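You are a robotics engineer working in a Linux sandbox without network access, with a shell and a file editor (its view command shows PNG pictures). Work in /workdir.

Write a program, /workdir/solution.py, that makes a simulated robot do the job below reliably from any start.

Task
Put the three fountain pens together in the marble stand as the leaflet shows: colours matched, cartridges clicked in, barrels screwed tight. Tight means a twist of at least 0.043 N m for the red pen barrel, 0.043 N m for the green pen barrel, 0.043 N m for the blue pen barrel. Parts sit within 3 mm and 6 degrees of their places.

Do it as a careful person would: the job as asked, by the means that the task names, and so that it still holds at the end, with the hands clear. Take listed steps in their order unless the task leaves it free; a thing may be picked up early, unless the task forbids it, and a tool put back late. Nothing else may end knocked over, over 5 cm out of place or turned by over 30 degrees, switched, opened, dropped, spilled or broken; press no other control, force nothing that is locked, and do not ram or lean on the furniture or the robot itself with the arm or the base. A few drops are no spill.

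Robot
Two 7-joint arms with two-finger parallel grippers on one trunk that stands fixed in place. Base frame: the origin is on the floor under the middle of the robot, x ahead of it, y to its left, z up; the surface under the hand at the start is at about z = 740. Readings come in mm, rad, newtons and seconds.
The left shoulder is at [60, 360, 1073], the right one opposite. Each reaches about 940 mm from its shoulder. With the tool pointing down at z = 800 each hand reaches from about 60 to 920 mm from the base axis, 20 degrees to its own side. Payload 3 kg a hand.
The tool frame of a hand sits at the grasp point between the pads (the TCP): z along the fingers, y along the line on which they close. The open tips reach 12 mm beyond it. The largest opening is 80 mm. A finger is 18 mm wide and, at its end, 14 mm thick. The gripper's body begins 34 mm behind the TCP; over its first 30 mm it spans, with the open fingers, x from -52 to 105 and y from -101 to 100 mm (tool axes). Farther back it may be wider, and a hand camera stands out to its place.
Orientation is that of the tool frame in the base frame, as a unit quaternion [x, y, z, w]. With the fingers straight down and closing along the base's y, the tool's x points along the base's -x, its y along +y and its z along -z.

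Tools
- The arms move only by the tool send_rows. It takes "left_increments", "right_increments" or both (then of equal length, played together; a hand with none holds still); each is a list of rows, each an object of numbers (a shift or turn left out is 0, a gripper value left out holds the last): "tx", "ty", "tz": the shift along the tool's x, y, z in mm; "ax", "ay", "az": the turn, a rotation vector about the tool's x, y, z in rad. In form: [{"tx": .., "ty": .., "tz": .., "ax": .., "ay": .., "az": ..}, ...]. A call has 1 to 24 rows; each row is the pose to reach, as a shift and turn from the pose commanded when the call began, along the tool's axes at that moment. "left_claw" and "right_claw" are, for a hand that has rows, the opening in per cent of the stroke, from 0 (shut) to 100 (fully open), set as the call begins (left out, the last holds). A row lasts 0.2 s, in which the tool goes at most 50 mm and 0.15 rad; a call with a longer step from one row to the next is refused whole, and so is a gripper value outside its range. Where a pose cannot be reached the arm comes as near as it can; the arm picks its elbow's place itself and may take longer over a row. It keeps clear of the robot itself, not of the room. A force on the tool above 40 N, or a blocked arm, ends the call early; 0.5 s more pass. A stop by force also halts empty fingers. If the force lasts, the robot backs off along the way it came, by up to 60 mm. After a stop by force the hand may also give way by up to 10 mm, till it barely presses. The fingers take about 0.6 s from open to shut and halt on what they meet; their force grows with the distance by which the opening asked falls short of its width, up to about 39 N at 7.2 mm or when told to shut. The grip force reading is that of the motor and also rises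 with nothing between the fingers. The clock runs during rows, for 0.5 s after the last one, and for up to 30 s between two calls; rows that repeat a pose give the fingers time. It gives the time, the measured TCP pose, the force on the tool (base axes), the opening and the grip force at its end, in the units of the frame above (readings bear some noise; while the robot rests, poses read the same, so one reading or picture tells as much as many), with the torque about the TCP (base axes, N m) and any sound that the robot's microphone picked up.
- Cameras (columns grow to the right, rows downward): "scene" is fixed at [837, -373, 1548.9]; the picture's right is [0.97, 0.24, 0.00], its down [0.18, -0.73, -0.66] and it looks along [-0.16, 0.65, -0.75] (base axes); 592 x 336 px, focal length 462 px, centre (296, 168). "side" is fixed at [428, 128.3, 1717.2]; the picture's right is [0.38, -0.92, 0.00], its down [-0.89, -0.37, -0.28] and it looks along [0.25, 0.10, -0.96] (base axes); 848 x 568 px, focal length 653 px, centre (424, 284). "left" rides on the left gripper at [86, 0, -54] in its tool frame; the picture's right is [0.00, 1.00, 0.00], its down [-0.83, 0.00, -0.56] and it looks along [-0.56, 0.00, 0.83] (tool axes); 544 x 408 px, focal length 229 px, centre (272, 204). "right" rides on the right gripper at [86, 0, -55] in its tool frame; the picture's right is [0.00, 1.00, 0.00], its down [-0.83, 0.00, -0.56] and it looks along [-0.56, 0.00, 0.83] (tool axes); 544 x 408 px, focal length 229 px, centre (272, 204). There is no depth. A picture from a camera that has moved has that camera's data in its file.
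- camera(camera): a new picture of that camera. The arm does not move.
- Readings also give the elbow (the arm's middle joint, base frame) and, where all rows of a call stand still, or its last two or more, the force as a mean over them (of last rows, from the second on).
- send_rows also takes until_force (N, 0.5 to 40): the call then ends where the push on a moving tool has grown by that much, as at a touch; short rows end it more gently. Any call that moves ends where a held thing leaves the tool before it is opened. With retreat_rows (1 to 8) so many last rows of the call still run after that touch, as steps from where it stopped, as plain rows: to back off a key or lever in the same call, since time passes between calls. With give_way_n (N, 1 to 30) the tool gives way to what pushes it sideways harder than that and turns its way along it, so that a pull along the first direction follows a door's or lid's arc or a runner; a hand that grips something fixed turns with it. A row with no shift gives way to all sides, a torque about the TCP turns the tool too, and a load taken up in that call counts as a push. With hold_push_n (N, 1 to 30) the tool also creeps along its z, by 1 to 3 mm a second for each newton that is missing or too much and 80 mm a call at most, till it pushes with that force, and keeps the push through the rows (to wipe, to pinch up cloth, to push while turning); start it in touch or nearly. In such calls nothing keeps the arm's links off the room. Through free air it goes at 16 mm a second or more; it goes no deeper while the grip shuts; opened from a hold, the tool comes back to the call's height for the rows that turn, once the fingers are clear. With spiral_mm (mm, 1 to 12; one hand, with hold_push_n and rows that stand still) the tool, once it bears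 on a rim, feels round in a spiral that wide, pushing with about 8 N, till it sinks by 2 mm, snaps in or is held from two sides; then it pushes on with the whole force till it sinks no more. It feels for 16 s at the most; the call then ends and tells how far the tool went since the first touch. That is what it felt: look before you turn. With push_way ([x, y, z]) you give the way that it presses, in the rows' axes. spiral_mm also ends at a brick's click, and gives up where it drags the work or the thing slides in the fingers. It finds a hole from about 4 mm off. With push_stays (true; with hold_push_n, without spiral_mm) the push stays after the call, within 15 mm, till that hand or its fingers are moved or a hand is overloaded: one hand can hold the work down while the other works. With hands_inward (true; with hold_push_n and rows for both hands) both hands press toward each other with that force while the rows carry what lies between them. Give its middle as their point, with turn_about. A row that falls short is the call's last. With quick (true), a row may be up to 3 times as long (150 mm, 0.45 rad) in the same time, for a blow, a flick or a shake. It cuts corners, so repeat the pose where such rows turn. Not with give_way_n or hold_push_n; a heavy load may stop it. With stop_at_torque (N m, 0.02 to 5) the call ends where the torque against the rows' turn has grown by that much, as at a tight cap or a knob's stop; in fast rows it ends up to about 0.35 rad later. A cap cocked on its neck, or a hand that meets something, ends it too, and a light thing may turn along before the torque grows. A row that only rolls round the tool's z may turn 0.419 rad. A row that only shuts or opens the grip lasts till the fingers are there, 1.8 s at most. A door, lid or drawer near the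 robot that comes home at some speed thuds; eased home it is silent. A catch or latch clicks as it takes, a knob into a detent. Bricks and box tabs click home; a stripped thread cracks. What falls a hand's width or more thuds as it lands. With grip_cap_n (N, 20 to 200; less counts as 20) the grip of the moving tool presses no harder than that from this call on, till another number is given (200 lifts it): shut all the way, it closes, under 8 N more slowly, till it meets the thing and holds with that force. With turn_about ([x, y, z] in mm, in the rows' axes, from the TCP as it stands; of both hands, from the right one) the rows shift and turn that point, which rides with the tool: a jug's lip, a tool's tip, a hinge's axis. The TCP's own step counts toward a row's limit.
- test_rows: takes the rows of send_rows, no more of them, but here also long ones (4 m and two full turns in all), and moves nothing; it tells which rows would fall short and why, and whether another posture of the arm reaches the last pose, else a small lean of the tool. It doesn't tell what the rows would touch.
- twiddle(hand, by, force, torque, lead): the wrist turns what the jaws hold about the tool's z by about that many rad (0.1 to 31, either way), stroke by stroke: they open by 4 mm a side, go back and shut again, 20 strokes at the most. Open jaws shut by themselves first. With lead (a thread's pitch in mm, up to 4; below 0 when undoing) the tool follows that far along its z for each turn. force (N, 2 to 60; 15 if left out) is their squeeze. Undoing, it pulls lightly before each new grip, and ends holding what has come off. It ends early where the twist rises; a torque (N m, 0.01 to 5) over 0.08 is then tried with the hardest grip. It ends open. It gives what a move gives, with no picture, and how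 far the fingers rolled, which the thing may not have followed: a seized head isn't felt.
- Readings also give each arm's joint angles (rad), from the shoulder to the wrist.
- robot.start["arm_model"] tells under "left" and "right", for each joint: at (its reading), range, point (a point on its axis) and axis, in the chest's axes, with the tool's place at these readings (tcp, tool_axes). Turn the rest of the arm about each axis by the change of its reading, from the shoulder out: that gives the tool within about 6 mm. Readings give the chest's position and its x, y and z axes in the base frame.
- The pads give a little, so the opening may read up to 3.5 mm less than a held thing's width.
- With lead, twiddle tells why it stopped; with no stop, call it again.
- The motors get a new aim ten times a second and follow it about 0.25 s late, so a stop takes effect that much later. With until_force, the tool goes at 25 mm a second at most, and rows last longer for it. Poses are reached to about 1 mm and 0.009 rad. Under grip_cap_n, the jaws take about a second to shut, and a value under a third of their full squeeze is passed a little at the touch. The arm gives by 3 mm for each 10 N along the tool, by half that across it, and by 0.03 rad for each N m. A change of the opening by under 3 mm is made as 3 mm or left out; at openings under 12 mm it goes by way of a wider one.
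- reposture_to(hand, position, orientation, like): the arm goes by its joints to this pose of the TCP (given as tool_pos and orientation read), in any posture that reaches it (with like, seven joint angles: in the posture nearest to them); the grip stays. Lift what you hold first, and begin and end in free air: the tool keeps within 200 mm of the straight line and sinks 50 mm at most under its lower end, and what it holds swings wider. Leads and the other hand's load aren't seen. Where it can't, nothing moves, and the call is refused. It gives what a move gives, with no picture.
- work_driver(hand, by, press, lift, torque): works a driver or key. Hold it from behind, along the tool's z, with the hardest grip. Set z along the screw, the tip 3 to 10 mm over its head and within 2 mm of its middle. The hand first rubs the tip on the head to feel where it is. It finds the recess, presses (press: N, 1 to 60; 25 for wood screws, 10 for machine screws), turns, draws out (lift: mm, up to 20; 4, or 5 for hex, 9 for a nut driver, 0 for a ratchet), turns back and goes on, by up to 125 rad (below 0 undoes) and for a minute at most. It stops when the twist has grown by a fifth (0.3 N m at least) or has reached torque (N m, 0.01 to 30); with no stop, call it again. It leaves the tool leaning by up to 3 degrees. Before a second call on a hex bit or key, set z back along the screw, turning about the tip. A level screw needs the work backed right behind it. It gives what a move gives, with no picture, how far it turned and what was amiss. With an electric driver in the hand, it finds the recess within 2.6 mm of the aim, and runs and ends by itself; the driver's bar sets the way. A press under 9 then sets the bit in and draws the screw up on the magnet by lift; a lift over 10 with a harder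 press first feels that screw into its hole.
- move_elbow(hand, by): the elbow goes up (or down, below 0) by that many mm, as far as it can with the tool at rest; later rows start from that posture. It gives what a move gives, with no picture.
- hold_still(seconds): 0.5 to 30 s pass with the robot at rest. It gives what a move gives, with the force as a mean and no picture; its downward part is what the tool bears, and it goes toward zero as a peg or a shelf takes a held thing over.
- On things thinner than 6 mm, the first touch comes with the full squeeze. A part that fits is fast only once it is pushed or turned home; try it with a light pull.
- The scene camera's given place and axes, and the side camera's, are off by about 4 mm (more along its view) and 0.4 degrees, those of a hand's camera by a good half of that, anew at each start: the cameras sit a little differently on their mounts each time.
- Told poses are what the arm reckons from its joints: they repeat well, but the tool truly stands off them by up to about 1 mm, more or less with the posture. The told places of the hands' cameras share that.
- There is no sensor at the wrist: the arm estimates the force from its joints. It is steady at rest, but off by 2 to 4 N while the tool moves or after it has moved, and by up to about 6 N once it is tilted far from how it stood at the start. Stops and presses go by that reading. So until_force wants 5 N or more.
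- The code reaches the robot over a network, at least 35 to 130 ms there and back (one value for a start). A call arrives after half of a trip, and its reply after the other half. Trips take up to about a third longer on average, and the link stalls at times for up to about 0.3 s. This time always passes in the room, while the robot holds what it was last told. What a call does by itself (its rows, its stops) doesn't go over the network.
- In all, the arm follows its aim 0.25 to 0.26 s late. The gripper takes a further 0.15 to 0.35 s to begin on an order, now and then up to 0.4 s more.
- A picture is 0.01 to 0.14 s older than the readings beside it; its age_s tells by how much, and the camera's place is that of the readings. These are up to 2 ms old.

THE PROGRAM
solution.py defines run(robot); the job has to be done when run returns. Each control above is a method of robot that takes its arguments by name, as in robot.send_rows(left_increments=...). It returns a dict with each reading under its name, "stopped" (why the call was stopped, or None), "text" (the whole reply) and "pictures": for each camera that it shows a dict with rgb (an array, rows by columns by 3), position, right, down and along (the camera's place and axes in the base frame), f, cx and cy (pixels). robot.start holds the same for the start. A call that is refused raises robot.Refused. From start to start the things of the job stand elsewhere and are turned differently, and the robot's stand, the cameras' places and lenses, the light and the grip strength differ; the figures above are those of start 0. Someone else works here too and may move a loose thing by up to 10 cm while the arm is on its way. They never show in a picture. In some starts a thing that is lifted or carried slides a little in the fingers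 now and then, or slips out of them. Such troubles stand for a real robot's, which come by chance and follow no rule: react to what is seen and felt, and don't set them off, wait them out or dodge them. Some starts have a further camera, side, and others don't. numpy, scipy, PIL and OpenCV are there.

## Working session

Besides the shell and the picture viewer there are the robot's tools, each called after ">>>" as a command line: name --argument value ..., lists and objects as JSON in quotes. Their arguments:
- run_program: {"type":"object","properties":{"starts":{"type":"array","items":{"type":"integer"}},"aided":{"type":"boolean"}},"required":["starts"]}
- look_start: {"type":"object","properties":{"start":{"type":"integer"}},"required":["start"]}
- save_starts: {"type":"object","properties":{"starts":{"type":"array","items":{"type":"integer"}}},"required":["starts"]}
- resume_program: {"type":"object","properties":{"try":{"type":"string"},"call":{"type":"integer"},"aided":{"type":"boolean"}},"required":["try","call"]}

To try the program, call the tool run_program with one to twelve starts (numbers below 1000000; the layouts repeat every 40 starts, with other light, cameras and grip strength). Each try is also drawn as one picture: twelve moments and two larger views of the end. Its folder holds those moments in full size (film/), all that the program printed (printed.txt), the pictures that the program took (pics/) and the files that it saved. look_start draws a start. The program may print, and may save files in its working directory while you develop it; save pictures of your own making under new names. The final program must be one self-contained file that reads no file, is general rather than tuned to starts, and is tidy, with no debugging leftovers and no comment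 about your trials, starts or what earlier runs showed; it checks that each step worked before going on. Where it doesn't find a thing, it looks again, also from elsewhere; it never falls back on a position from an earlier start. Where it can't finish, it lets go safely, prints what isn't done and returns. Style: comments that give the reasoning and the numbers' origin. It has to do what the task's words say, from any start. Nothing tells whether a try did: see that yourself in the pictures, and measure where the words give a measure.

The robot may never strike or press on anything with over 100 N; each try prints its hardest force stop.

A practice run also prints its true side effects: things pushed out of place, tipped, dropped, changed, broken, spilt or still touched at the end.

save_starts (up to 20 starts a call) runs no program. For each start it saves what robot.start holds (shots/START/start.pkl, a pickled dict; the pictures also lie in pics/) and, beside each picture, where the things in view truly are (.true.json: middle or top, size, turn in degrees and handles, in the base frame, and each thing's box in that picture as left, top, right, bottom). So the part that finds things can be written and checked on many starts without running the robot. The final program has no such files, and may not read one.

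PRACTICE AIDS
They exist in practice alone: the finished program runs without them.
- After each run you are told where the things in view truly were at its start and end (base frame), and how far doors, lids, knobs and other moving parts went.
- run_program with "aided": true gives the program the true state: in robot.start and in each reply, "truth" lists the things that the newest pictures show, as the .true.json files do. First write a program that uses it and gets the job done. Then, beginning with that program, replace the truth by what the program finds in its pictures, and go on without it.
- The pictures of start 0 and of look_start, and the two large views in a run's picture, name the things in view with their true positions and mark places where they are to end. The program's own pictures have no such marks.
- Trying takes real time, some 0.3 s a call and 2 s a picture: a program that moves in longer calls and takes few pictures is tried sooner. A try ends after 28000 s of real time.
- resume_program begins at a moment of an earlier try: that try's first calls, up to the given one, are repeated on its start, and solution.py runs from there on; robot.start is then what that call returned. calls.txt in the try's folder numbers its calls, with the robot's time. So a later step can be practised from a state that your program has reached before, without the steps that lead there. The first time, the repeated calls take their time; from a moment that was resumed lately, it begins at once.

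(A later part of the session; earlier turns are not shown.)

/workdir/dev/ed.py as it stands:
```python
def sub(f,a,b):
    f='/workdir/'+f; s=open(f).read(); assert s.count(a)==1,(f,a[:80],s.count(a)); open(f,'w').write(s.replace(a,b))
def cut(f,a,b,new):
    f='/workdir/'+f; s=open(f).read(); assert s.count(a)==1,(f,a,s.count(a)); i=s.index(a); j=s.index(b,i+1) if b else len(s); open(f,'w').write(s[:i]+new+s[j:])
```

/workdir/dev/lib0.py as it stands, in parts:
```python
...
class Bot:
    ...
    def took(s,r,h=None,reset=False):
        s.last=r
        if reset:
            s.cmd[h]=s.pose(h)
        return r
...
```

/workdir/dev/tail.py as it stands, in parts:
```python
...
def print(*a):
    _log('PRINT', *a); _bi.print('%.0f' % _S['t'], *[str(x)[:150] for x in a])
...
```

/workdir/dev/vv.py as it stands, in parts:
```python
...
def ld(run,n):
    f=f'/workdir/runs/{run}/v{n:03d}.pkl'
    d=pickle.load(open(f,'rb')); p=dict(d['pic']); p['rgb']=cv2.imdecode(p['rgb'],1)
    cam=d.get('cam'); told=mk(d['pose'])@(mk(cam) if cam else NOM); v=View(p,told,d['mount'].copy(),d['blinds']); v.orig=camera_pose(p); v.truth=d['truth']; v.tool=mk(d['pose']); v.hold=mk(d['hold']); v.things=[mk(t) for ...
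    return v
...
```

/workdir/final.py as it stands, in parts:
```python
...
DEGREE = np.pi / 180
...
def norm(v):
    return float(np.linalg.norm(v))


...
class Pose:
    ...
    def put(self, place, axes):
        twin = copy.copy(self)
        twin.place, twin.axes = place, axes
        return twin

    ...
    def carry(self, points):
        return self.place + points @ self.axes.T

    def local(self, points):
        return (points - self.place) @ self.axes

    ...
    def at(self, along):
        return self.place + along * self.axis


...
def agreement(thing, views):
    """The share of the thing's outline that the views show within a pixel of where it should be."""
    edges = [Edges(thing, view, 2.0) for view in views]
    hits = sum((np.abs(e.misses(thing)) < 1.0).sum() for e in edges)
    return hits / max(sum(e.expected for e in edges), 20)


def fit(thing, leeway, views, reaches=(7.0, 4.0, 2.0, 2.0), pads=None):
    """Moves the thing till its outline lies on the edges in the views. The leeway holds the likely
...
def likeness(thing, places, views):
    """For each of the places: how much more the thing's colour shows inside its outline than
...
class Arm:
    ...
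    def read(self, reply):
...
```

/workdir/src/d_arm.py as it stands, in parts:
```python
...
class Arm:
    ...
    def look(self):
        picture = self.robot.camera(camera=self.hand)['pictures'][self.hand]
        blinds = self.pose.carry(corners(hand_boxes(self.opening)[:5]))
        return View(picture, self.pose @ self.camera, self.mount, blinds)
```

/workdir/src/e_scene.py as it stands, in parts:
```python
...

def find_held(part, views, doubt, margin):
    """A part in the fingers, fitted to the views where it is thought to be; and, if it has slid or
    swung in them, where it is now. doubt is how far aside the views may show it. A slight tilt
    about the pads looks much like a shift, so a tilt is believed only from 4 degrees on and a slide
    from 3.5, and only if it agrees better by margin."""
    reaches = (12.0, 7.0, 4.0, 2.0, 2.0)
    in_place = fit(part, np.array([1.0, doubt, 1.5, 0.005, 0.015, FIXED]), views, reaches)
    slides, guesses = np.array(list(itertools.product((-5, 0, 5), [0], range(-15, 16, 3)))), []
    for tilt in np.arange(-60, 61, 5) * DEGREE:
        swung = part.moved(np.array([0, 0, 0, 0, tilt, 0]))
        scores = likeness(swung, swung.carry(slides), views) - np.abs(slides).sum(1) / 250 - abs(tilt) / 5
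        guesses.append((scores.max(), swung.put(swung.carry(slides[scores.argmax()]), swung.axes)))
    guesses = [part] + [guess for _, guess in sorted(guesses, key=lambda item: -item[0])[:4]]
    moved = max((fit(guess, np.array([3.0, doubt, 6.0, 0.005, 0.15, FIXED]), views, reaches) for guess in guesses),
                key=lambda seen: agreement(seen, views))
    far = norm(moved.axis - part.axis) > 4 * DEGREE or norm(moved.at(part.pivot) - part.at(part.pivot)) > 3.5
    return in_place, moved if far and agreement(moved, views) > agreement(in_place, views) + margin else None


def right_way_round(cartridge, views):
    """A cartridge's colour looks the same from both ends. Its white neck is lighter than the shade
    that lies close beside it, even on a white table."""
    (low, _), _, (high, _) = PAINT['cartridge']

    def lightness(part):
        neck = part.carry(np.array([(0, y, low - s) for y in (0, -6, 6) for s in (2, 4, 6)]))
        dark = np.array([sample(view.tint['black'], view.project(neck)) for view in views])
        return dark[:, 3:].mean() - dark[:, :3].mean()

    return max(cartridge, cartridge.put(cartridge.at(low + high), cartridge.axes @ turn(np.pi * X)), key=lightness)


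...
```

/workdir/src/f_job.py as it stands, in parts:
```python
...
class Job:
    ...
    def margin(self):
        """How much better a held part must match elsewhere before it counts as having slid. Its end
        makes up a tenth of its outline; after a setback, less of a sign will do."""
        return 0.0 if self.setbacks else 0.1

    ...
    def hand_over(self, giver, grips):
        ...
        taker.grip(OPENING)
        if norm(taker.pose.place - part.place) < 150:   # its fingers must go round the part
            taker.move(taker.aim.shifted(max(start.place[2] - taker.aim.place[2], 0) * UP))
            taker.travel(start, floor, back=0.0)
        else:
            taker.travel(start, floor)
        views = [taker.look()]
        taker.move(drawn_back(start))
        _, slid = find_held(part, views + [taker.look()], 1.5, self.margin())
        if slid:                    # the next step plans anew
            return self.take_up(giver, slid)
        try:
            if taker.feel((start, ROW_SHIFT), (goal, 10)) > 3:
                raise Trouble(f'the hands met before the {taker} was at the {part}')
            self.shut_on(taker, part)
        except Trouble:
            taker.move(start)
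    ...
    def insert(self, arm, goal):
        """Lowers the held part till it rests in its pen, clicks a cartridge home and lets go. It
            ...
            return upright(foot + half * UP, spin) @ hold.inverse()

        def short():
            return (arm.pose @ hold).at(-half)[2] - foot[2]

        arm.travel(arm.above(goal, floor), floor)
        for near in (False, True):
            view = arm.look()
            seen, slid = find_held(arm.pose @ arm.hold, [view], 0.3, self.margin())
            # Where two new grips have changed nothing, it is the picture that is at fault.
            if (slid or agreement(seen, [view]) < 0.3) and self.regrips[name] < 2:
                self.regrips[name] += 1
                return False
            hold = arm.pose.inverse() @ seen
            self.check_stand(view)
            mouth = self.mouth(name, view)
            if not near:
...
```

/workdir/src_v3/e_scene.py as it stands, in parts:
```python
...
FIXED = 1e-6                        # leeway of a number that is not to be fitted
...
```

```bash
cd /workdir/dev && cat > hs4.py <<'E'
from vv import *
import re,os
rows=[]
for run in sorted(glob.glob('../runs/03[45]*')):
    L=open(run+'/log.txt').read(); run=os.path.basename(run)
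    for m in re.finditer(r'look \w+ v(\d+)\n(?:.*took.*\n)?.* hold ',L):
        v=ld(run,int(m[1])); h=v.tool@v.hold
        a,b=find_held(h,[v],0.3,0.0)
        rows.append((run,v.n,str(h),agreement(a,[v]),agreement(b,[v])-agreement(a,[v]) if b else -1,b and h.local(b.place)))
g=np.array([r[4] for r in rows]); print(len(rows),[(t,(g>t).sum()) for t in (0,.03,.05,.1,.15)])
for r in rows:
    if r[4]>0.06 or r[3]<0.45: print(r[0],r[1],r[2],'%.2f %.2f'%r[3:5],r[5])
E
time python3 hs4.py
```

```text
580 [(0, np.int64(242)), (0.03, np.int64(192)), (0.05, np.int64(155)), (0.1, np.int64(94)), (0.15, np.int64(61))]
034_start1000 16 red section 0.79 0.08 [ 2.99 -0.05  0.53]
034_start1000 18 red section 0.35 0.11 [-0.76  0.04  4.44]
034_start1000 19 red section 0.44 -1.00 None
034_start1000 48 green section 0.30 -1.00 None
034_start1000 50 green section 0.53 0.11 [-5.4  -0.06  8.57]
034_start1000 57 blue section 0.25 -1.00 None
034_start1000 58 blue section 0.52 0.20 [ 0.86  0.04 10.52]
034_start1000 59 blue section 0.40 -1.00 None
034_start1000 60 blue section 0.59 0.13 [ 4.19  0.04 -3.29]
034_start1000 61 blue section 0.57 0.22 [ 4.19  0.09 -3.4 ]
034_start1000 65 blue section 0.41 0.23 [-7.45  0.09  4.67]
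034_start1001 10 red section 0.25 0.15 [10.93  0.04 12.95]
034_start1001 11 red section 0.07 0.57 [-4.73 -0.02 17.96]
034_start1001 56 blue section 0.25 0.25 [3.32 0.03 2.61]
034_start1001 57 blue section 0.64 0.13 [-1.72  0.1   2.27]
034_start1001 58 blue section 0.70 0.11 [ 4.38  0.1  -3.12]
034_start1001 59 blue section 0.66 0.08 [ 4.45  0.17 -3.2 ]
034_start1001 137 green section 0.20 0.15 [4.42 0.07 5.5 ]
034_start1001 138 green section 0.56 0.18 [-2.11  0.09 -0.04]
034_start1001 140 green section 0.70 0.08 [ 4.42  0.1  -3.35]
034_start1002 16 blue section 0.78 0.13 [2.39 0.11 1.33]
034_start1002 17 blue section 0.30 0.05 [ 1.21  0.04 -2.75]
034_start1002 18 blue section 0.51 0.24 [ 1.04 -0.04  3.79]
034_start1002 19 blue section 0.28 0.21 [ 6.51 -0.22 -8.67]
034_start1002 87 red section 0.15 0.15 [ 1.73  0.01 -2.96]
034_start1002 88 red section 0.55 0.23 [0.69 0.1  7.54]
034_start1002 90 red section 0.20 0.10 [-3.67 -0.03  1.2 ]
034_start1002 96 red section 0.64 0.09 [2.87 0.1  1.53]
034_start1002 98 red section 0.56 0.19 [-5.63 -0.15 -0.91]
034_start1002 109 red barrel 0.73 0.07 [ 3.31 -0.01 -2.56]
034_start1003 9 blue section 0.73 0.08 [-2.72  0.08 -3.11]
034_start1003 10 blue section 0.40 -1.00 None
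034_start1003 16 green section 0.50 0.29 [ 2.48  0.06 -1.17]
034_start1003 17 green section 0.30 -1.00 None
034_start1003 18 green section 0.20 0.24 [9.37 0.14 1.57]
034_start1003 20 green section 0.53 0.26 [ 1.6   0.01 -0.42]
034_start1003 27 red section 0.74 0.08 [-3.72  0.05 -3.05]
034_start1003 28 red section 0.30 -1.00 None
034_start1004 9 blue section 0.53 0.31 [2.59 0.15 0.92]
034_start1004 17 blue section 0.25 0.10 [4.92 0.05 4.96]
034_start1004 18 blue section 0.59 0.18 [-1.13 -0.11 -1.27]
034_start1004 20 blue section 0.71 0.17 [ 4.78 -0.09 -3.7 ]
034_start1004 24 green section 0.54 0.30 [ 0.5   0.06 -0.76]
034_start1004 25 green section 0.35 0.05 [ 2.21  0.05 13.21]
034_start1004 26 green section 0.36 0.38 [ 7.49  0.17 -7.68]
034_start1004 28 green section 0.00 0.25 [-2.36  0.01  2.61]
034_start1004 29 green section 0.56 0.23 [ 5.47 -0.01 -6.73]
034_start1004 48 red section 0.25 0.15 [ 6.8  -0.    7.21]
034_start1005 10 red section 0.30 -1.00 None
034_start1005 17 green section 0.40 0.10 [ 5.04  0.02 12.03]
034_start1005 18 green section 0.43 0.43 [ 2.3   0.02 -0.  ]
034_start1005 20 green section 0.68 0.07 [ 4.58 -0.01 -5.32]
034_start1005 25 blue section 0.30 0.05 [ 3.   -0.02  4.74]
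034_start1006 10 blue section 0.30 0.05 [ -3.38  -0.02 -13.65]
034_start1006 53 green section 0.61 0.12 [ 2.97  0.08 -0.23]
034_start1006 54 green section 0.30 0.30 [ 4.45 -0.02 -1.26]
034_start1008 17 red section 0.25 0.05 [10.12  0.06  3.61]
034_start1008 18 red section 0.01 0.70 [ 3.5  -0.07 13.02]
034_start1008 28 red section 0.52 0.18 [-1.17  0.16  3.87]
034_start1008 33 red section 0.56 0.09 [ 2.73 -0.02 -2.2 ]
034_start1008 37 red section 0.55 0.16 [-1.84 -0.01  2.87]
034_start1008 38 red section 0.25 0.15 [-9.17 -0.02 -0.55]
034_start1008 39 red section 0.38 0.57 [ 6.08 -0.27 -8.99]
034_start1008 41 red section 0.05 0.25 [ 1.31  0.01 -2.63]
034_start1008 42 red section 0.68 0.19 [ 0.49 -0.14  1.77]
034_start1008 48 red section 0.39 -1.00 None
034_start1008 49 red section 0.42 0.14 [-0.75 -0.09  2.79]
034_start1008 50 red section 0.58 0.15 [ 5.08  0.03 -0.4 ]
034_start1008 51 red section 0.30 0.25 [-2.22  0.01  1.4 ]
034_start1008 64 blue section 0.50 0.25 [ 1.48 -0.19 -2.87]
034_start1008 65 blue section 0.20 0.25 [ 0.07 -0.09  4.96]
034_start1008 66 blue section 0.45 0.31 [3.27 0.18 0.13]
034_start1008 76 green section 0.57 0.06 [ 1.97 -0.1  -4.11]
034_start1010 10 blue section 0.30 0.05 [ 3.69 -0.03  7.98]
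034_start1010 16 green section 0.47 0.50 [-6.32  0.11 -7.09]
034_start1010 17 green section 0.45 0.17 [ 4.   -0.13 10.51]
034_start1010 18 green section 0.25 0.69 [ 8.86  0.04 -1.81]
034_start1010 25 red section 0.30 -1.00 None
034_start1010 26 red section 0.73 0.10 [ 4.38 -0.04 -5.56]
034_start1011 22 red section 0.30 0.05 [-0.87  0.05 -1.57]
034_start1011 23 red section 0.62 0.24 [1.52 0.04 0.33]
034_start1011 30 green section 0.68 0.14 [ 1.47 -0.04  0.54]
034_start1011 31 green section 0.30 0.05 [ 3.34 -0.   14.32]
034_start1011 32 green section 0.34 0.45 [ 1.62 -0.01 -2.56]
034_start1012 17 red section 0.20 0.15 [-0.56  0.01 -5.06]
034_start1012 18 red section 0.54 0.14 [-0.99 -0.03  5.02]
034_start1012 20 red section 0.20 0.20 [-2.66 -0.04  7.65]
034_start1012 21 red section 0.23 0.50 [  4.17   0.04 -10.01]
034_start1012 22 red section 0.79 0.11 [ 3.85 -0.1  -3.13]
034_start1012 29 red section 0.57 0.33 [-2.47 -0.04 -4.94]
034_start1012 30 red section 0.25 -1.00 None
034_start1012 32 red section 0.82 0.10 [ 3.69  0.19 -2.93]
034_start1012 36 green section 0.66 0.20 [ 0.33  0.09 -3.77]
034_start1012 37 green section 0.35 -1.00 None
034_start1012 38 green section 0.32 0.40 [8.85 0.16 2.68]
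034_start1012 39 green section 0.54 0.11 [ 5.31  0.06 -7.35]
034_start1012 40 green section 0.00 0.30 [-2.71 -0.01  2.28]
034_start1012 41 green section 0.37 0.41 [ 3.78 -0.01 -0.96]
034_start1012 61 blue section 0.25 0.05 [ 1.45 -0.01 -2.51]
034_start1012 62 blue section 0.47 0.09 [ 6.73 -0.04  0.35]
034_start1012 66 blue section 0.38 0.55 [-6.13  0.12 13.19]
034_start1012 70 blue section 0.64 0.12 [ 5.47 -0.06 -3.31]
034_start1012 86 blue section 0.35 -1.00 None
034_start1012 87 blue section 0.82 0.07 [ 3.59  0.08 -5.06]
034_start1012 88 blue section 0.80 0.07 [ 3.65  0.12 -5.13]
034_start1012 97 red cartridge 0.31 0.69 [-9.11  0.05 18.61]
034_start1012 103 red cartridge 0.81 0.16 [-4.19  0.38 -0.45]
034_start1012 104 red cartridge 0.88 0.07 [ 0.57  0.14 -1.24]
034_start1056 10 red section 0.30 -1.00 None
034_start1056 16 green section 0.50 0.34 [-2.35  0.02 -4.93]
034_start1056 18 green section 0.30 0.50 [ 4.12 -0.08  0.43]
034_start1056 34 blue section 0.35 -1.00 None
034_start1056 101 blue barrel 0.77 0.06 [-0.07  0.55  6.82]
034_start1056 102 blue barrel 0.72 0.11 [-3.58 -0.02 -9.28]
034_start1056 105 blue barrel 0.52 0.09 [ 8.42 -0.39 -0.53]
034_start1056 106 blue barrel 0.56 0.06 [ 6.62 -0.26 -3.06]
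034_start1056 108 blue barrel 0.62 0.07 [ 5.83 -0.2  -4.75]
034_start1056 114 blue barrel 0.49 0.09 [ 5.97 -0.24 -3.75]
034_start1056 116 blue barrel 0.47 0.07 [ 5.77 -0.24 -4.54]
034_start1056 122 blue barrel 0.54 0.07 [ 1.57 -0.32 -3.93]
034_start1056 124 blue barrel 0.43 0.05 [ 5.02 -0.3  -4.38]
034_start1056 126 blue barrel 0.41 0.11 [ 5.81 -0.33 -4.21]
034_start1056 128 blue barrel 0.44 0.17 [ 5.31 -0.48  1.42]
034_start1056 129 blue barrel 0.64 0.21 [-4.98 -0.23 -1.31]
034_start1056 131 blue barrel 0.76 0.06 [-3.62 -0.21 -0.46]
034_start1056 132 blue barrel 0.48 0.14 [ 6.46 -0.37 -0.03]
034_start1056 133 blue barrel 0.75 0.08 [-3.89 -0.26 -1.65]
034_start1056 134 blue barrel 0.37 0.09 [ 5.55 -0.31 -4.12]
034_start1056 136 blue barrel 0.37 0.07 [ 4.4  -0.22 -3.81]
034_start1056 137 blue barrel 0.72 0.12 [-4.9  -0.23 -0.6 ]
034_start1056 138 blue barrel 0.44 0.08 [ 3.84 -0.18 -3.53]
034_start1056 140 blue barrel 0.44 0.03 [ 4.67 -0.28 -4.27]
034_start1056 142 blue barrel 0.38 0.14 [ 5.84 -0.3  -3.29]
034_start1056 146 blue barrel 0.50 0.09 [ 4.07 -0.37  1.16]
034_start1056 148 blue barrel 0.42 0.04 [ 2.81 -0.16 -2.24]
034_start1056 150 blue barrel 0.43 -1.00 None
034_start1056 151 blue barrel 0.73 0.06 [-4.62 -0.22  0.  ]
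034_start1056 152 blue barrel 0.39 0.10 [ 3.68 -0.3  -1.9 ]
034_start1056 153 blue barrel 0.68 0.15 [-5.55 -0.24  0.17]
034_start1056 154 blue barrel 0.42 -1.00 None
034_start1056 158 blue barrel 0.41 0.19 [ 4.14 -0.45  2.12]
034_start1056 159 blue barrel 0.72 0.10 [-4.88 -0.24 -0.83]
034_start1056 160 blue barrel 0.44 -1.00 None
034_start1056 162 blue barrel 0.40 0.11 [ 5.06 -0.35 -2.9 ]
034_start1056 165 blue barrel 0.73 0.08 [-5.46 -0.23  0.27]
034_start1056 166 blue barrel 0.40 0.10 [ 4.43 -0.3  -2.71]
035_start1093 13 red section 0.84 0.08 [ 3.97  0.06 -2.96]
035_start1093 20 green section 0.73 0.14 [ 4.73  0.16 -4.89]
035_start1093 41 green cartridge 0.91 0.09 [-2.25  0.03 -0.65]
035_start1093 42 green cartridge 0.88 0.12 [-2.5   0.   -0.58]
035_start1104 12 blue section 0.81 0.06 [ 5.42  0.08 -5.05]
035_start1104 13 blue section 0.81 0.08 [ 5.01  0.06 -4.45]
035_start1104 28 red section 0.73 0.11 [ 4.79  0.15 -4.8 ]
035_start1104 60 green barrel 0.85 0.06 [ 2.87  0.02 -2.08]
035_start1105 20 green section 0.45 -1.00 None
035_start1105 21 green section 0.60 0.25 [ 5.14  0.23 -3.42]
035_start1105 29 blue section 0.82 0.08 [ 2.84  0.13 -3.13]
035_start1106 48 red barrel 0.71 0.17 [-4.35 -0.18  3.18]
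035_start1106 49 red barrel 0.75 0.10 [-4.16 -0.17  2.8 ]
035_start1107 13 blue section 0.82 0.08 [ 3.37  0.08 -3.67]
035_start1108 28 red section 0.83 0.06 [ 4.26 -0.02 -3.63]
035_start1109 12 blue section 0.70 0.13 [ 4.44  0.04 -4.48]
035_start1109 20 green section 0.74 0.10 [ 4.81  0.04 -4.89]
035_start1109 21 green section 0.81 0.06 [ 4.42  0.02 -4.63]
035_start1109 41 green cartridge 0.89 0.10 [ 12.48  -0.01 -13.79]
035_start1110 38 green cartridge 0.89 0.09 [  9.1   -0.03 -13.48]
035_start1110 48 red barrel 0.49 0.16 [ 4.5  -0.34 -0.58]
035_start1110 49 red barrel 0.53 0.23 [ 5.28 -0.26 -8.09]
035_start1111 12 blue section 0.84 0.09 [ 3.12  0.16 -1.07]
035_start1111 13 blue section 0.84 0.08 [ 3.41  0.16 -1.3 ]
035_start1111 20 green section 0.84 0.06 [ 4.54  0.16 -4.55]
035_start1113 33 red cartridge 0.39 0.18 [3.71 0.05 2.41]
real	0m46.317s
user	0m44.898s
sys	0m0.967s
```

```bash
cd /workdir && cat > /tmp/e3.py <<'E'
import sys; sys.path.insert(0,'/workdir/dev')
from ed import *
S='src/e_scene.py'; J='src/f_job.py'; A='src/d_arm.py'
cut(S,'def find_held(','def right_way_round(','''def find_held(part, views, margin):
    """A part in the fingers, fitted to the views where it is thought to be; and, if it has slid or
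    swung in them, where it is now. A slight tilt about the pads looks much like a shift, so a tilt
    is believed only from 4 degrees on and a slide from 3.5, and only if it agrees better by margin."""
    # The hand's own camera knows the plane between the pads, but its one view tells no distance.
    # The other hand's views do, while the two arms may be 1 mm off each.
    across, aside = (3.0, 1.5) if len(views) > 1 else (1.0, 0.3)
    reaches = (12.0, 7.0, 4.0, 2.0, 2.0)
    in_place = fit(part, np.array([1.0, aside, 1.5, 0.005, 0.015, FIXED]), views, reaches)
    slides, guesses = np.array(list(itertools.product((-2 * across, 0, 2 * across), [0], range(-15, 16, 3)))), []
    for tilt in np.arange(-60, 61, 5) * DEGREE:
        swung = part.moved(np.array([0, 0, 0, 0, tilt, 0]))
        scores = likeness(swung, swung.carry(slides), views) - np.abs(slides).sum(1) / 250 - abs(tilt) / 5
        guesses.append((scores.max(), swung.put(swung.carry(slides[scores.argmax()]), swung.axes)))
    guesses = [part] + [guess for _, guess in sorted(guesses, key=lambda item: -item[0])[:4]]
    moved = max((fit(guess, np.array([across, aside, 6.0, 0.005, 0.15, FIXED]), views, reaches) for guess in guesses),
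                key=lambda seen: agreement(seen, views))
    far = norm(moved.axis - part.axis) > 4 * DEGREE or norm(moved.at(part.pivot) - part.at(part.pivot)) > 3.5
    return in_place, moved if far and agreement(moved, views) > agreement(in_place, views) + margin else None


''')
sub(J,"[taker.look()], 1.5, self","[taker.look()], self")
sub(J,"[view], 0.3, self.margin","[view], self.margin")
E
python3 /tmp/e3.py; cd dev; sed -i 's/03\[45\]/035/; s/\[v\],0.3,0.0/[v],0.0/' hs4.py; python3 hs4.py; cd ..; sh dev/build.sh dev/skew.py
```

```text
222 [(0, np.int64(17)), (0.03, np.int64(9)), (0.05, np.int64(8)), (0.1, np.int64(3)), (0.15, np.int64(1))]
035_start1093 41 green cartridge 0.91 0.09 [-2.11  0.04 -0.67]
035_start1093 42 green cartridge 0.88 0.11 [-2.13  0.   -0.72]
035_start1105 20 green section 0.45 -1.00 None
035_start1106 44 blue cartridge 0.91 0.08 [ 0.29  0.03 -0.11]
035_start1109 41 green cartridge 0.89 0.11 [ 13.91  -0.04 -14.63]
035_start1110 38 green cartridge 0.89 0.09 [ 11.96  -0.06 -15.48]
035_start1110 48 red barrel 0.49 0.09 [ 1.04 -0.05 -3.73]
035_start1113 33 red cartridge 0.39 0.42 [ 17.67   0.05 -11.65]
1670 final.py
```

>>> run_program --starts '[1114,1116,1117,1127]' --aided true

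```text
start 1114: the program ran to its end; ended at 1349 s after 720 calls; force stops 0; side effects: none; picture: runs/036_start1114/film.png
truly, at the start (base frame, mm): marble pen stand middle [759.0, 0.0, 771.0], turned 88.0 degrees; red nib section middle [593.0, 259.0, 761.0], turned -125.0 degrees; green nib section middle [651.0, 340.0, 761.0], turned -125.0 degrees; blue nib section middle [622.0, 300.0, 761.0], turned -125.0 degrees; red ink cartridge middle [592.0, 90.0, 775.0], turned -165.0 degrees; red pen barrel middle [653.0, 54.0, 805.0], turned -165.0 degrees; green ink cartridge middle [605.0, 42.0, 775.0], turned -165.0 degrees; green pen barrel middle [628.0, 151.0, 805.0], turned -165.0 degrees; blue ink cartridge middle [579.0, 138.0, 775.0], turned -165.0 degrees; blue pen barrel middle [640.0, 103.0, 805.0], turned -165.0 degrees; dispenser cheek middle [670.0, -225.0, 766.0], turned -97.0 degrees; dispenser cheek middle [705.0, -165.0, 766.0], turned -83.0 degrees; pen rest middle [630.0, 294.0, 749.0], turned -125.0 degrees; spindle knob middle [670.0, -320.0, 756.0], turned 180.0 degrees; shop door lever middle [389.0, 572.0, 1021.0], turned to -0.0 degrees (shut 0.0, open 40.0); tape spindle middle [670.0, -420.0, 809.0], turned 180.0 degrees
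truly, at the end (base frame, mm): marble pen stand middle [759.0, -1.0, 771.0], turned 88.0 degrees; red nib section middle [756.0, -69.0, 797.0], turned 129.0 degrees; green nib section middle [759.0, -1.0, 797.0], turned 106.0 degrees; blue nib section middle [761.0, 68.0, 797.0], turned 144.0 degrees; red ink cartridge middle [756.0, -69.0, 846.0], turned 39.0 degrees; red pen barrel middle [756.0, -69.0, 860.0], turned 9.0 degrees; green ink cartridge middle [759.0, -1.0, 846.0], turned 28.0 degrees; green pen barrel middle [759.0, -1.0, 860.0], turned -16.0 degrees; blue ink cartridge middle [761.0, 68.0, 846.0], turned 24.0 degrees; blue pen barrel middle [761.0, 68.0, 860.0], turned 49.0 degrees; shop door lever middle [389.0, 572.0, 1021.0], turned to -0.0 degrees (shut 0.0, open 40.0); tape spindle middle [670.0, -420.0, 809.0], turned 180.0 degrees; pen rest middle [630.0, 295.0, 749.0], turned -126.0 degrees; spindle knob middle [670.0, -320.0, 756.0], turned 180.0 degrees; dispenser cheek middle [670.0, -225.0, 766.0], turned -97.0 degrees; peg block middle [616.0, 96.0, 759.0], turned -75.0 degrees
truly, parts that move: shop door lever turns from 0 (shut) to 40 (open) degrees: -0 at the start, -0 to -0 on the way, -0 at the end
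247 what looked like the green section is something else
1349 all three pens are put together
end t=1349 calls=720 pics=113 real=1329 cpu=90

start 1116: the program ran to its end; ended at 1149 s after 620 calls; force stops 0; side effects: none; picture: runs/036_start1116/film.png
truly, at the start (base frame, mm): marble pen stand middle [777.0, 176.0, 771.0], turned 128.0 degrees; red nib section middle [621.0, 341.0, 761.0], turned -82.0 degrees; green nib section middle [607.0, 440.0, 761.0], turned -82.0 degrees; blue nib section middle [614.0, 390.0, 761.0], turned -82.0 degrees; red ink cartridge middle [593.0, 183.0, 775.0], turned -174.0 degrees; red pen barrel middle [648.0, 138.0, 805.0], turned -174.0 degrees; green ink cartridge middle [598.0, 133.0, 775.0], turned -174.0 degrees; green pen barrel middle [638.0, 238.0, 805.0], turned -174.0 degrees; blue ink cartridge middle [588.0, 233.0, 775.0], turned -174.0 degrees; blue pen barrel middle [643.0, 188.0, 805.0], turned -174.0 degrees; shop door lever middle [389.0, 672.0, 1021.0], turned to -0.0 degrees (shut 0.0, open 40.0); dispenser cheek middle [670.0, -125.0, 766.0], turned -97.0 degrees; dispenser cheek middle [705.0, -65.0, 766.0], turned -83.0 degrees; spindle knob middle [670.0, -220.0, 756.0], turned -180.0 degrees; tape spindle middle [670.0, -320.0, 809.0], turned -180.0 degrees; pen rest middle [623.0, 391.0, 749.0], turned -82.0 degrees
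truly, at the end (base frame, mm): marble pen stand middle [777.0, 175.0, 771.0], turned 128.0 degrees; red nib section middle [818.0, 122.0, 797.0], turned 131.0 degrees; green nib section middle [777.0, 176.0, 797.0], turned 96.0 degrees; blue nib section middle [735.0, 229.0, 797.0], turned 118.0 degrees; red ink cartridge middle [818.0, 122.0, 846.0], turned 42.0 degrees; red pen barrel middle [818.0, 122.0, 860.0], turned -11.0 degrees; green ink cartridge middle [777.0, 176.0, 846.0], turned 26.0 degrees; green pen barrel middle [777.0, 176.0, 860.0], turned -20.0 degrees; blue ink cartridge middle [735.0, 229.0, 846.0], turned 50.0 degrees; blue pen barrel middle [735.0, 229.0, 860.0], turned 47.0 degrees; tape spindle middle [670.0, -320.0, 809.0], turned -180.0 degrees; shop door lever middle [389.0, 672.0, 1021.0], turned to -0.0 degrees (shut 0.0, open 40.0); peg block middle [618.0, 185.0, 759.0], turned -84.0 degrees; pen rest middle [623.0, 390.0, 749.0], turned -82.0 degrees; spindle knob middle [670.0, -220.0, 756.0], turned -180.0 degrees; orange tape roll middle [665.0, -445.0, 747.0], turned -180.0 degrees
truly, parts that move: shop door lever turns from 0 (shut) to 40 (open) degrees: -0 at the start, -0 to -0 on the way, -0 at the end
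1149 all three pens are put together
end t=1149 calls=620 pics=99 real=1172 cpu=60

start 1117: the program ran to its end; ended at 1030 s after 613 calls; force stops 1, the hardest at 40 N; side effects: none; picture: runs/036_start1117/film.png
truly, at the start (base frame, mm): marble pen stand middle [732.0, 269.0, 771.0], turned 98.0 degrees; red nib section middle [628.0, 219.0, 761.0], turned -89.0 degrees; green nib section middle [627.0, 319.0, 761.0], turned -89.0 degrees; blue nib section middle [627.0, 269.0, 761.0], turned -89.0 degrees; red ink cartridge middle [599.0, -10.0, 775.0], turned 152.0 degrees; red pen barrel middle [619.0, -78.0, 805.0], turned 152.0 degrees; green ink cartridge middle [575.0, -54.0, 775.0], turned 152.0 degrees; green pen barrel middle [666.0, 10.0, 805.0], turned 152.0 degrees; blue ink cartridge middle [622.0, 34.0, 775.0], turned 152.0 degrees; blue pen barrel middle [643.0, -34.0, 805.0], turned 152.0 degrees; dispenser cheek middle [705.0, -165.0, 766.0], turned -83.0 degrees; shop door lever middle [389.0, 572.0, 1021.0], turned to -0.0 degrees (shut 0.0, open 40.0); dispenser cheek middle [670.0, -225.0, 766.0], turned -97.0 degrees; peg block middle [621.0, -22.0, 759.0], turned -118.0 degrees; tape rail middle [800.0, -200.0, 752.0], turned -95.0 degrees; pen rest middle [636.0, 270.0, 749.0], turned -89.0 degrees
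truly, at the end (base frame, mm): marble pen stand middle [731.0, 268.0, 771.0], turned 97.0 degrees; red nib section middle [739.0, 201.0, 797.0], turned 110.0 degrees; green nib section middle [731.0, 268.0, 797.0], turned 139.0 degrees; blue nib section middle [723.0, 336.0, 797.0], turned 143.0 degrees; red ink cartridge middle [739.0, 201.0, 846.0], turned 35.0 degrees; red pen barrel middle [739.0, 201.0, 860.0], turned -10.0 degrees; green ink cartridge middle [731.0, 268.0, 846.0], turned 13.0 degrees; green pen barrel middle [731.0, 268.0, 860.0], turned -4.0 degrees; blue ink cartridge middle [723.0, 336.0, 846.0], turned 109.0 degrees; blue pen barrel middle [723.0, 336.0, 860.0], turned 33.0 degrees; shop door lever middle [389.0, 572.0, 1021.0], turned to -0.0 degrees (shut 0.0, open 40.0); tape spindle middle [670.0, -420.0, 809.0], turned -180.0 degrees; pen rest middle [636.0, 267.0, 749.0], turned -89.0 degrees; spindle knob middle [670.0, -320.0, 756.0], turned -180.0 degrees; dispenser cheek middle [670.0, -225.0, 766.0], turned -97.0 degrees; dispenser cheek middle [705.0, -165.0, 766.0], turned -83.0 degrees
truly, parts that move: shop door lever turns from 0 (shut) to 40 (open) degrees: -0 at the start, -0 to -0 on the way, -0 at the end
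170 the left hand was stopped: stopped in row 2 (right hand): the force on the tool passed its limit at 40 N (the readings are from after the stop); the c
1030 all three pens are put together
end t=1030 calls=613 pics=99 real=1052 cpu=61

start 1127: the program ran to its end; ended at 1553 s after 894 calls; force stops 0; side effects: none; picture: runs/036_start1127/film.png
truly, at the start (base frame, mm): marble pen stand middle [846.0, -211.0, 771.0], turned 53.0 degrees; red nib section middle [783.0, -52.0, 761.0], turned -138.0 degrees; green nib section middle [857.0, 15.0, 761.0], turned -138.0 degrees; blue nib section middle [820.0, -19.0, 761.0], turned -138.0 degrees; red ink cartridge middle [640.0, -188.0, 775.0], turned 114.0 degrees; red pen barrel middle [615.0, -255.0, 805.0], turned 114.0 degrees; green ink cartridge middle [594.0, -209.0, 775.0], turned 114.0 degrees; green pen barrel middle [706.0, -213.0, 805.0], turned 114.0 degrees; blue ink cartridge middle [685.0, -168.0, 775.0], turned 114.0 degrees; blue pen barrel middle [660.0, -234.0, 805.0], turned 114.0 degrees; shop door middle [687.0, 546.0, 999.0], turned to 0.0 degrees (shut 0.0, open 100.0); dispenser cheek middle [594.0, -403.0, 766.0], turned -128.0 degrees; dispenser cheek middle [527.0, -421.0, 766.0], turned -142.0 degrees; peg block middle [650.0, -211.0, 759.0], turned -156.0 degrees; spindle knob middle [460.0, -488.0, 756.0], turned 135.0 degrees; tape rail middle [636.0, -495.0, 752.0], turned -140.0 degrees
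truly, at the end (base frame, mm): marble pen stand middle [846.0, -211.0, 771.0], turned 53.0 degrees; red nib section middle [804.0, -266.0, 797.0], turned 49.0 degrees; green nib section middle [845.0, -211.0, 797.0], turned 107.0 degrees; blue nib section middle [886.0, -157.0, 797.0], turned -159.0 degrees; red ink cartridge middle [804.0, -266.0, 846.0], turned -44.0 degrees; red pen barrel middle [804.0, -266.0, 860.0], turned -50.0 degrees; green ink cartridge middle [845.0, -211.0, 846.0], turned 21.0 degrees; green pen barrel middle [845.0, -211.0, 860.0], turned -18.0 degrees; blue ink cartridge middle [886.0, -157.0, 846.0], turned 169.0 degrees; blue pen barrel middle [886.0, -157.0, 860.0], turned -115.0 degrees; dispenser cheek middle [527.0, -421.0, 766.0], turned -142.0 degrees; shop door middle [687.0, 546.0, 999.0], turned to 0.0 degrees (shut 0.0, open 100.0); dispenser cheek middle [594.0, -403.0, 766.0], turned -128.0 degrees; spindle knob middle [460.0, -488.0, 756.0], turned 135.0 degrees; tape spindle middle [389.0, -559.0, 809.0], turned 135.0 degrees; peg block middle [649.0, -212.0, 759.0], turned -155.0 degrees
truly, parts that move: shop door turns from 0 (shut) to 100 (open) degrees: 0 at the start, 0 to 0 on the way, 0 at the end; shop door lever turns from 0 (shut) to 40 (open) degrees: -0 at the start, -0 to -0 on the way, -0 at the end
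226 there is no room for a second hand on the green section
230 there is no room for a second hand on the green section
250 there is no room for a second hand on the green section
1553 all three pens are put together
end t=1553 calls=894 pics=133 real=1493 cpu=88
```

```bash
cd /workdir && for r in 036_start1114 036_start1127; do echo $r; grep -E "FAULT|held|PRINT| pick | insert|put_down" runs/$r/log.txt | sed 's/@[^ ]*\( [^]]*\)*\]\/\[[^]]*\]//; s/  */ /g; s/true \[[^]]*\] //g; s/ yaw [-0-9.]*//g; s/ insert.*/ insert/; s/#[0-9]* //' | cut -c1-190 | head -75; done
```

```text
036_start1114
 37.9 pick [section, red]
 70.8 held [v12, v13] red section off [-0.1 -0.5 -0. ] agree 0.72 ERR [-0.5 1.3 1.1] tilt 0
 88.3 held [v14, v15] red section off [ 0. -0.3 -0.4] agree 0.69 ERR [-0.2 0.1 0.8] tilt 0
 96.1 FAULT skew red section true in believed [1.5 0.1 6.4] [ -0. -0. 100.]
 98.4 insert
 109.4 held [v16] red section off [-0.5 0. 5.5] agree 0.76 ERR [ 0.9 -0.3 0.3] tilt 1 SLID [-0.1 0. 4.6] [13. -0. 99.] agree 0.97 ERR [ 1.3 -0.3 -0.5] tilt 1
 123.9 held [v17, v18] red section off [ 1.1 -0.5 3.3] agree 0.80 ERR [-1.2 -1.7 -2.1] tilt 1
 138.4 held [v19, v20] red section off [-0.9 -0. 3.7] agree 0.61 ERR [-0.6 -2.6 -1.7] tilt 1
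 147.5 insert
 158.5 held [v21] red section off [-0.5 -0. 5.3] agree 0.67 ERR [ 1.4 -0.1 0.3] tilt 1 SLID [-0.2 -0.1 4.6] [13. 0. 99.] agree 0.97 ERR [ 1.7 -0.2 -0.4] tilt 1
 173.1 held [v22, v23] red section off [ 1.1 -0.5 3.5] agree 0.82 ERR [-0.7 -2.2 -1.6] tilt 1
 187.1 held [v24, v25] red section off [-0.6 -0.3 3.4] agree 0.65 ERR [-0.9 -2. -1.7] tilt 1
 195.9 insert
 207.7 held [v26] red section off [-0.5 0.1 5. ] agree 0.60 ERR [ 1.1 0.4 -0.2] tilt 1 SLID [-1.8 0.1 5. ] [ 9. -0. 100.] agree 0.96 ERR [-0.1 0.4 -0.2] tilt 1
 211.4 held [v27] red section off [-0.5 0. 5.2] agree 0.72 ERR [ 1.2 -0.5 -0.4] tilt 1 SLID [-0.3 0.1 4.4] [13. -0. 99.] agree 0.96 ERR [ 1.4 -0.5 -1.1] tilt 1
 247.3 PRINT what looked like the green section is something else
 280.9 pick [section, green]
 297.7 FAULT skew green section true in believed [-3. 0.4 0.1] [ 0. -0. 100.]
 315.7 held [v43, v44] green section off [ 1.5 -0.3 2.1] agree 0.79 ERR [0.3 2. 1.7] tilt 0
 323.9 FAULT skew green section true in believed [ 0.2 -0. -2.8] [-20. 0. 98.]
 341.5 held [v45, v46] green section off [ 0.2 -0.4 -0.6] agree 0.31 ERR [-1. 3.4 -1. ] tilt 11
 349.0 FAULT skew green section true in believed [3.3 0.1 0. ] [ -0. 0. 100.]
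 351.0 insert
 360.4 held [v47] green section off [-0.2 0. -2.6] agree 0.48 ERR [ 0. 0.4 -2.5] tilt 11 SLID [ 2.7 -0.1 -1.7] [-15. 0. 99.] agree 0.87 ERR [ 2.9 0.3 -1.6] tilt 11
 374.9 held [v48, v49] green section off [-0.5 0.2 -0.3] agree 0.66 ERR [ 0.3 0.7 -0.8] tilt 11
 389.5 held [v50, v51] green section off [ 1.5 -0.3 -2.8] agree 0.17 ERR [ 1.3 1.7 -3.3] tilt 11
 398.4 insert
 408.9 held [v52] green section off [-0.2 -0.1 -2.4] agree 0.48 ERR [ 0.8 -0.2 -1.7] tilt 11 SLID [ 2.6 -0.1 -1.6] [-15. 0. 99.] agree 0.86 ERR [ 3.6 -0.3 -0.9] tilt 11
 423.1 held [v53, v54] green section off [-0.6 0.2 -0.4] agree 0.78 ERR [-0.1 0.9 -0.6] tilt 11
 436.8 held [v55, v56] green section off [ 1.2 -0.2 -2.5] agree 0.18 ERR [ 0.7 1.6 -2.7] tilt 11
 446.1 insert
 456.3 held [v57] green section off [-0.2 -0. -2.6] agree 0.50 ERR [ 0.6 0.1 -1.6] tilt 10 SLID [ 2.6 -0.1 -1.8] [-15. 0. 99.] agree 0.87 ERR [ 3.4 0. -0.8] tilt 10
 459.5 held [v58] green section off [-0.2 -0. -2.6] agree 0.48 ERR [ 0.5 -0.4 -2.5] tilt 10 SLID [ 3.1 0.1 -2.1] [-15. -0. 99.] agree 0.87 ERR [ 3.8 -0.2 -2. ] tilt 10
 478.8 pick [section, blue]
 496.5 FAULT skew blue section true in believed [-3.3 0.1 0.5] [ 4. -0. 100.]
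 513.6 held [v65, v66] blue section off [ 1.5 -0.5 2.1] agree 0.74 ERR [0.4 2.8 1.4] tilt 2
 531.7 held [v67, v68] blue section off [-0.9 -0.1 1.3] agree 0.27 ERR [0.9 2.2 1.6] tilt 2
 539.5 FAULT skew blue section true in believed [-2.4 -0.3 -1.5] [ -0. 0. 100.]
 541.7 insert
 552.6 held [v69] blue section off [1.3 0. 1.4] agree 0.52 ERR [-3.7 -1.9 3.1] tilt 2
 556.1 held [v70] blue section off [1.3 0. 1.4] agree 0.61 ERR [-3.6 -1.8 3.6] tilt 1
 567.8 pick [cartridge, red]
 583.7 FAULT skew red cartridge true in believed [-2.4 -1. -3.7] [ -0. 0. 100.]
 585.6 insert
 588.8 held [v74] red cartridge off [-1.1 -0.1 -3.1] agree 0.93 ERR [1. 0.2 1.6] tilt 0
 591.0 held [v75] red cartridge off [-1.1 -0.1 -3.1] agree 0.93 ERR [ 0.9 -0.3 1.5] tilt 0
 602.4 pick [cartridge, green]
 617.3 FAULT skew green cartridge true in believed [-0.2 -0.7 3. ] [ 0. -0. 100.]
 619.6 insert
 621.8 held [v79] green cartridge off [ 0.7 -0.1 2.7] agree 0.94 ERR [ 0.3 -0.4 -0.6] tilt 0
 625.3 held [v80] green cartridge off [ 0.7 -0.1 2.6] agree 0.94 ERR [ 0.2 -0. 0.1] tilt 0
 636.6 pick [cartridge, blue]
 652.6 FAULT skew blue cartridge true in believed [ 1.8 0.1 -2.2] [ 1. 0. 100.]
 654.8 insert
 657.1 held [v84] blue cartridge off [-0. -0.1 -0.4] agree 1.00 ERR [-1.7 0.8 2.4] tilt 1
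 660.5 held [v85] blue cartridge off [ 0.1 -0. -0.4] agree 0.99 ERR [-1.7 0.3 1.6] tilt 1
 671.4 pick [barrel, red]
 686.2 FAULT skew red barrel true in believed [1.8 1.2 0.3] [ 6. 5. 100.]
 688.2 insert
 690.5 held [v89] red barrel off [ 0.2 -0.1 0.5] agree 0.90 ERR [-2.8 0.3 0.1] tilt 4
 692.0 held [v90] red barrel off [ 0.2 -0.1 0.5] agree 0.87 ERR [-3. 0.6 0.7] tilt 4
 922.4 pick [barrel, green]
 939.2 insert
 941.5 held [v98] green barrel off [-0.1 0. -0.6] agree 0.93 ERR [0.8 0. 0.1] tilt 1
 944.3 held [v99] green barrel off [-0.1 0. -0.6] agree 0.88 ERR [0.7 0.2 0.2] tilt 0
1157.5 pick [barrel, blue]
1173.7 insert
1175.6 held [v107] blue barrel off [-0.4 0.2 -0.1] agree 0.91 ERR [-0.3 0.1 0.5] tilt 1
1178.3 held [v108] blue barrel off [-0.5 0.2 -0.2] agree 0.86 ERR [-0.5 0.6 0.5] tilt 1
1348.7 PRINT all three pens are put together
036_start1127
 36.8 pick [section, blue]
 71.5 held [v12, v13] blue section off [ 0.5 -0.1 0.5] agree 0.82 ERR [-0.1 -0.4 2. ] tilt 1
 86.9 held [v14, v15] blue section off [ 0.4 -0.5 -0.8] agree 0.78 ERR [-0.2 -0.3 0.6] tilt 0
 94.7 FAULT skew blue section true in believed [ 1.6 -0.1 5.3] [ 0. -0. 100.]
 96.8 insert
 107.5 held [v16] blue section off [-0.3 0. 3.7] agree 0.62 ERR [ 1.9 -0.3 -0.7] tilt 1 SLID [-2.5 0. 4.2] [11. -0. 99.] agree 0.77 ERR [-0.3 -0.3 -0.2] tilt 1
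 120.6 held [v17, v18] blue section off [ 0.9 -0.5 2.8] agree 0.77 ERR [-0.1 3.5 -1.7] tilt 1
 133.9 held [v19, v20] blue section off [-0. -0.6 3.1] agree 0.72 ERR [-0.1 2.6 -1.4] tilt 1
 142.9 insert
 152.9 held [v21] blue section off [-0. 0.1 3.5] agree 0.62 ERR [ 3.1 -0.6 -1.7] tilt 1
 156.4 held [v22] blue section off [-0. 0. 3.6] agree 0.73 ERR [ 2.8 -1.2 -1.4] tilt 1
 180.8 pick [section, green]
 212.8 FAULT skew green section true in believed [-3.3 -0.7 0.2] [ 0. 0. 100.]
 226.2 held [v32, v33] green section off [-2.2 -0. -2.2] agree 0.34 ERR [-0.1 -0.9 -0.8] tilt 0 SLID [-2.5 0.1 -3.2] [ 3. -0. 100.] agree 0.46 ERR [-0.2 -1.1 -1.8] tilt 0
 226.2 PRINT there is no room for a second hand on the green section
 230.1 PRINT there is no room for a second hand on the green section
 250.5 PRINT there is no room for a second hand on the green section
 259.4 put_down left hand
 279.6 pick [section, red]
 303.4 FAULT skew red section true in believed [-0.8 -0.1 -0.6] [-19. -0. 98.]
 322.1 held [v42, v43] red section off [ 1.4 -0.1 2.4] agree 0.74 ERR [-0.3 -0.7 3. ] tilt 11 SLID [ 0.8 -0.1 2.1] [23. -0. 97.] agree 0.88 ERR [-0. -1.3 2.8] tilt 11
 341.4 held [v44, v45] red section off [ 1.8 0.3 -1.5] agree 0.45 ERR [0.2 0.5 1.5] tilt 2
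 348.5 FAULT skew red section true in believed [ 4. -0.6 0.1] [ 0. 0. 100.]
 356.0 held [v46, v47] red section off [-1.7 0.7 -3.4] agree 0.90 ERR [-1.1 -1.9 -0.4] tilt 2
 363.4 FAULT skew red section true in believed [-3.1 -0.2 2.4] [ 4. -0. 100.]
 372.8 held [v48, v49] red section off [ 1.9 -0. 4.4] agree 0.50 ERR [-4.2 -4.8 5. ] tilt 2 SLID [7.8 0. 1.8] [ -1. -0. 100.] agree 0.77 ERR [-0.5 -0.4 2.2] tilt 2
 381.1 held [v50, v51] red section off [ 0. 0.1 -0.2] agree 0.73 ERR [ 0.5 -0.3 2. ] tilt 2
 399.7 held [v52, v53] red section off [ 1.4 1.2 -1. ] agree 0.39 ERR [-0.8 -1.9 1.2] tilt 2
 408.7 insert
 419.9 held [v54] red section off [-0. 0. -2.7] agree 0.79 ERR [ 0.1 -1.4 -1.5] tilt 3
 423.1 held [v55] red section off [-0. 0. -2.8] agree 0.70 ERR [ 0.1 -1. -0.9] tilt 3
 445.0 pick [section, green]
 482.6 held [v62, v63] green section off [0.2 0.1 1. ] agree 0.81 ERR [-0.3 -1.4 2. ] tilt 2
 490.1 FAULT skew green section true in believed [-2.5 -0.1 -1. ] [ 0. -0. 100.]
 500.1 held [v64, v65] green section off [ 1.6 -0.4 -2.7] agree 0.54 ERR [-0.9 0.1 -1.8] tilt 2
 507.9 FAULT skew green section true in believed [ 2.7 0.2 -6.7] [ 0. -0. 100.]
 510.2 insert
 519.1 held [v66] green section off [-0.5 -0. -1. ] agree 0.03 ERR [4.7 0.3 6.7] tilt 2 SLID [ -1.7 0.2 -11. ] [ 2. -0. 100.] agree 0.78 ERR [ 3.4 0.2 -3.3] tilt 2
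 530.8 held [v67, v68] green section off [-2.4 -0.2 -6.5] agree 0.75 ERR [0. 2.5 1.3] tilt 2 SLID [-3.4 -0.2 -7.6] [ 3. -0. 100.] agree 0.91 ERR [-0. 1.4 0.2] tilt 2
 536.2 held [v69, v70] green section off [-0.4 -0.6 -0.3] agree 0.75 ERR [ 0.4 0. -0.1] tilt 2
 550.1 held [v71, v72] green section off [ 1. -0.2 -1.6] agree 0.48 ERR [-0.4 0.5 -1.4] tilt 2 SLID [ 4.2 -0.2 2.6] [10. 0. 99.] agree 0.63 ERR [-0.4 -2.7 2.9] tilt 2
 555.2 held [v73, v74] green section off [-0. -0.3 -0.2] agree 0.60 ERR [-0.5 -2.7 2.7] tilt 2
 565.0 insert
 573.8 held [v75] green section off [-0.6 0.1 -1.2] agree 0.82 ERR [-2.9 -1.2 1.9] tilt 2
 577.1 held [v76] green section off [-0.4 0.1 -1.3] agree 0.74 ERR [-2.9 -1.3 1.5] tilt 2
 584.5 pick [cartridge, blue]
 598.6 FAULT skew blue cartridge true in believed [0.3 0.1 3. ] [ -0. 0. 100.]
 600.6 insert
 604.9 held [v80] blue cartridge off [0.7 0.1 0.8] agree 0.95 ERR [-0.5 -0.7 -2.3] tilt 0
 607.2 held [v81] blue cartridge off [0.8 0.1 0.7] agree 0.73 ERR [-1. -0.8 -2.3] tilt 0
 620.5 pick [cartridge, green]
 641.2 FAULT skew green cartridge true in believed [ 1.2 -1.2 -2.2] [ 0. -0. 100.]
 643.4 insert
 647.4 held [v85] green cartridge off [ 0.1 0.2 -0.7] agree 0.96 ERR [-2.1 -1.2 2. ] tilt 1
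 650.7 held [v86] green cartridge off [ 0.1 0.2 -0.7] agree 0.96 ERR [-2.3 -1.5 2.1] tilt 1
 661.8 pick [cartridge, red]
 677.4 FAULT skew red cartridge true in believed [ 1.2 -1.7 0.5] [ 4. -6. 100.]
 679.6 insert
 681.7 held [v90] red cartridge off [ 0.5 -0. 0.9] agree 0.93 ERR [-1.4 1.3 0.6] tilt 4
 685.2 held [v91] red cartridge off [0.9 0. 0.4] agree 0.96 ERR [-0.9 0.9 -0.4] tilt 4
 696.1 pick [barrel, blue]
 711.4 insert
 717.3 held [v95] blue barrel off [ 1. -0.4 -0.5] agree 0.77 ERR [-1. -1. -0.6] tilt 1
 718.8 held [v96] blue barrel off [ 1.1 -0.3 -0.6] agree 0.74 ERR [-1. -1.4 -0.9] tilt 1
1026.0 pick [barrel, green]
1040.1 insert
1042.2 held [v104] green barrel off [ 0.4 0.2 -0.8] agree 0.86 ERR [-0.9 -1.1 0.1] tilt 1
1044.8 held [v105] green barrel off [ 0.3 0.3 -0.8] agree 0.81 ERR [-1.3 -0.4 0.2] tilt 0
1254.4 pick [barrel, red]
1268.9 FAULT skew red barrel true in believed [ 4.4 -0.3 2.2] [ -7. 0. 100.]
1271.3 insert
1273.8 held [v113] red barrel off [ 4.3 -0.2 1.7] agree 0.72 ERR [ 0. -0.5 -0.1] tilt 5 SLID [ 4.6 -0.2 2.6] [ -8. 0. 100.] agree 0.86 ERR [ 0.1 -0.9 0.9] tilt 5
1288.8 held [v114, v115] red barrel off [ 2.6 -0.6 1.5] agree 0.82 ERR [ 0.7 -3.4 -0.4] tilt 5
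1302.7 held [v116, v117] red barrel off [-1.3 -0.4 0.9] agree 0.67 ERR [-0.6 -4.7 -1. ] tilt 5 SLID [-3.1 -0.4 4.5] [ 8. -0. 100.] agree 0.82 ERR [-0.5 -2.9 2.6] tilt 5
1308.0 held [v118, v119] red barrel off [-0.1 -0.7 -0.3] agree 0.85 ERR [-0.9 -2.8 2.3] tilt 5
```

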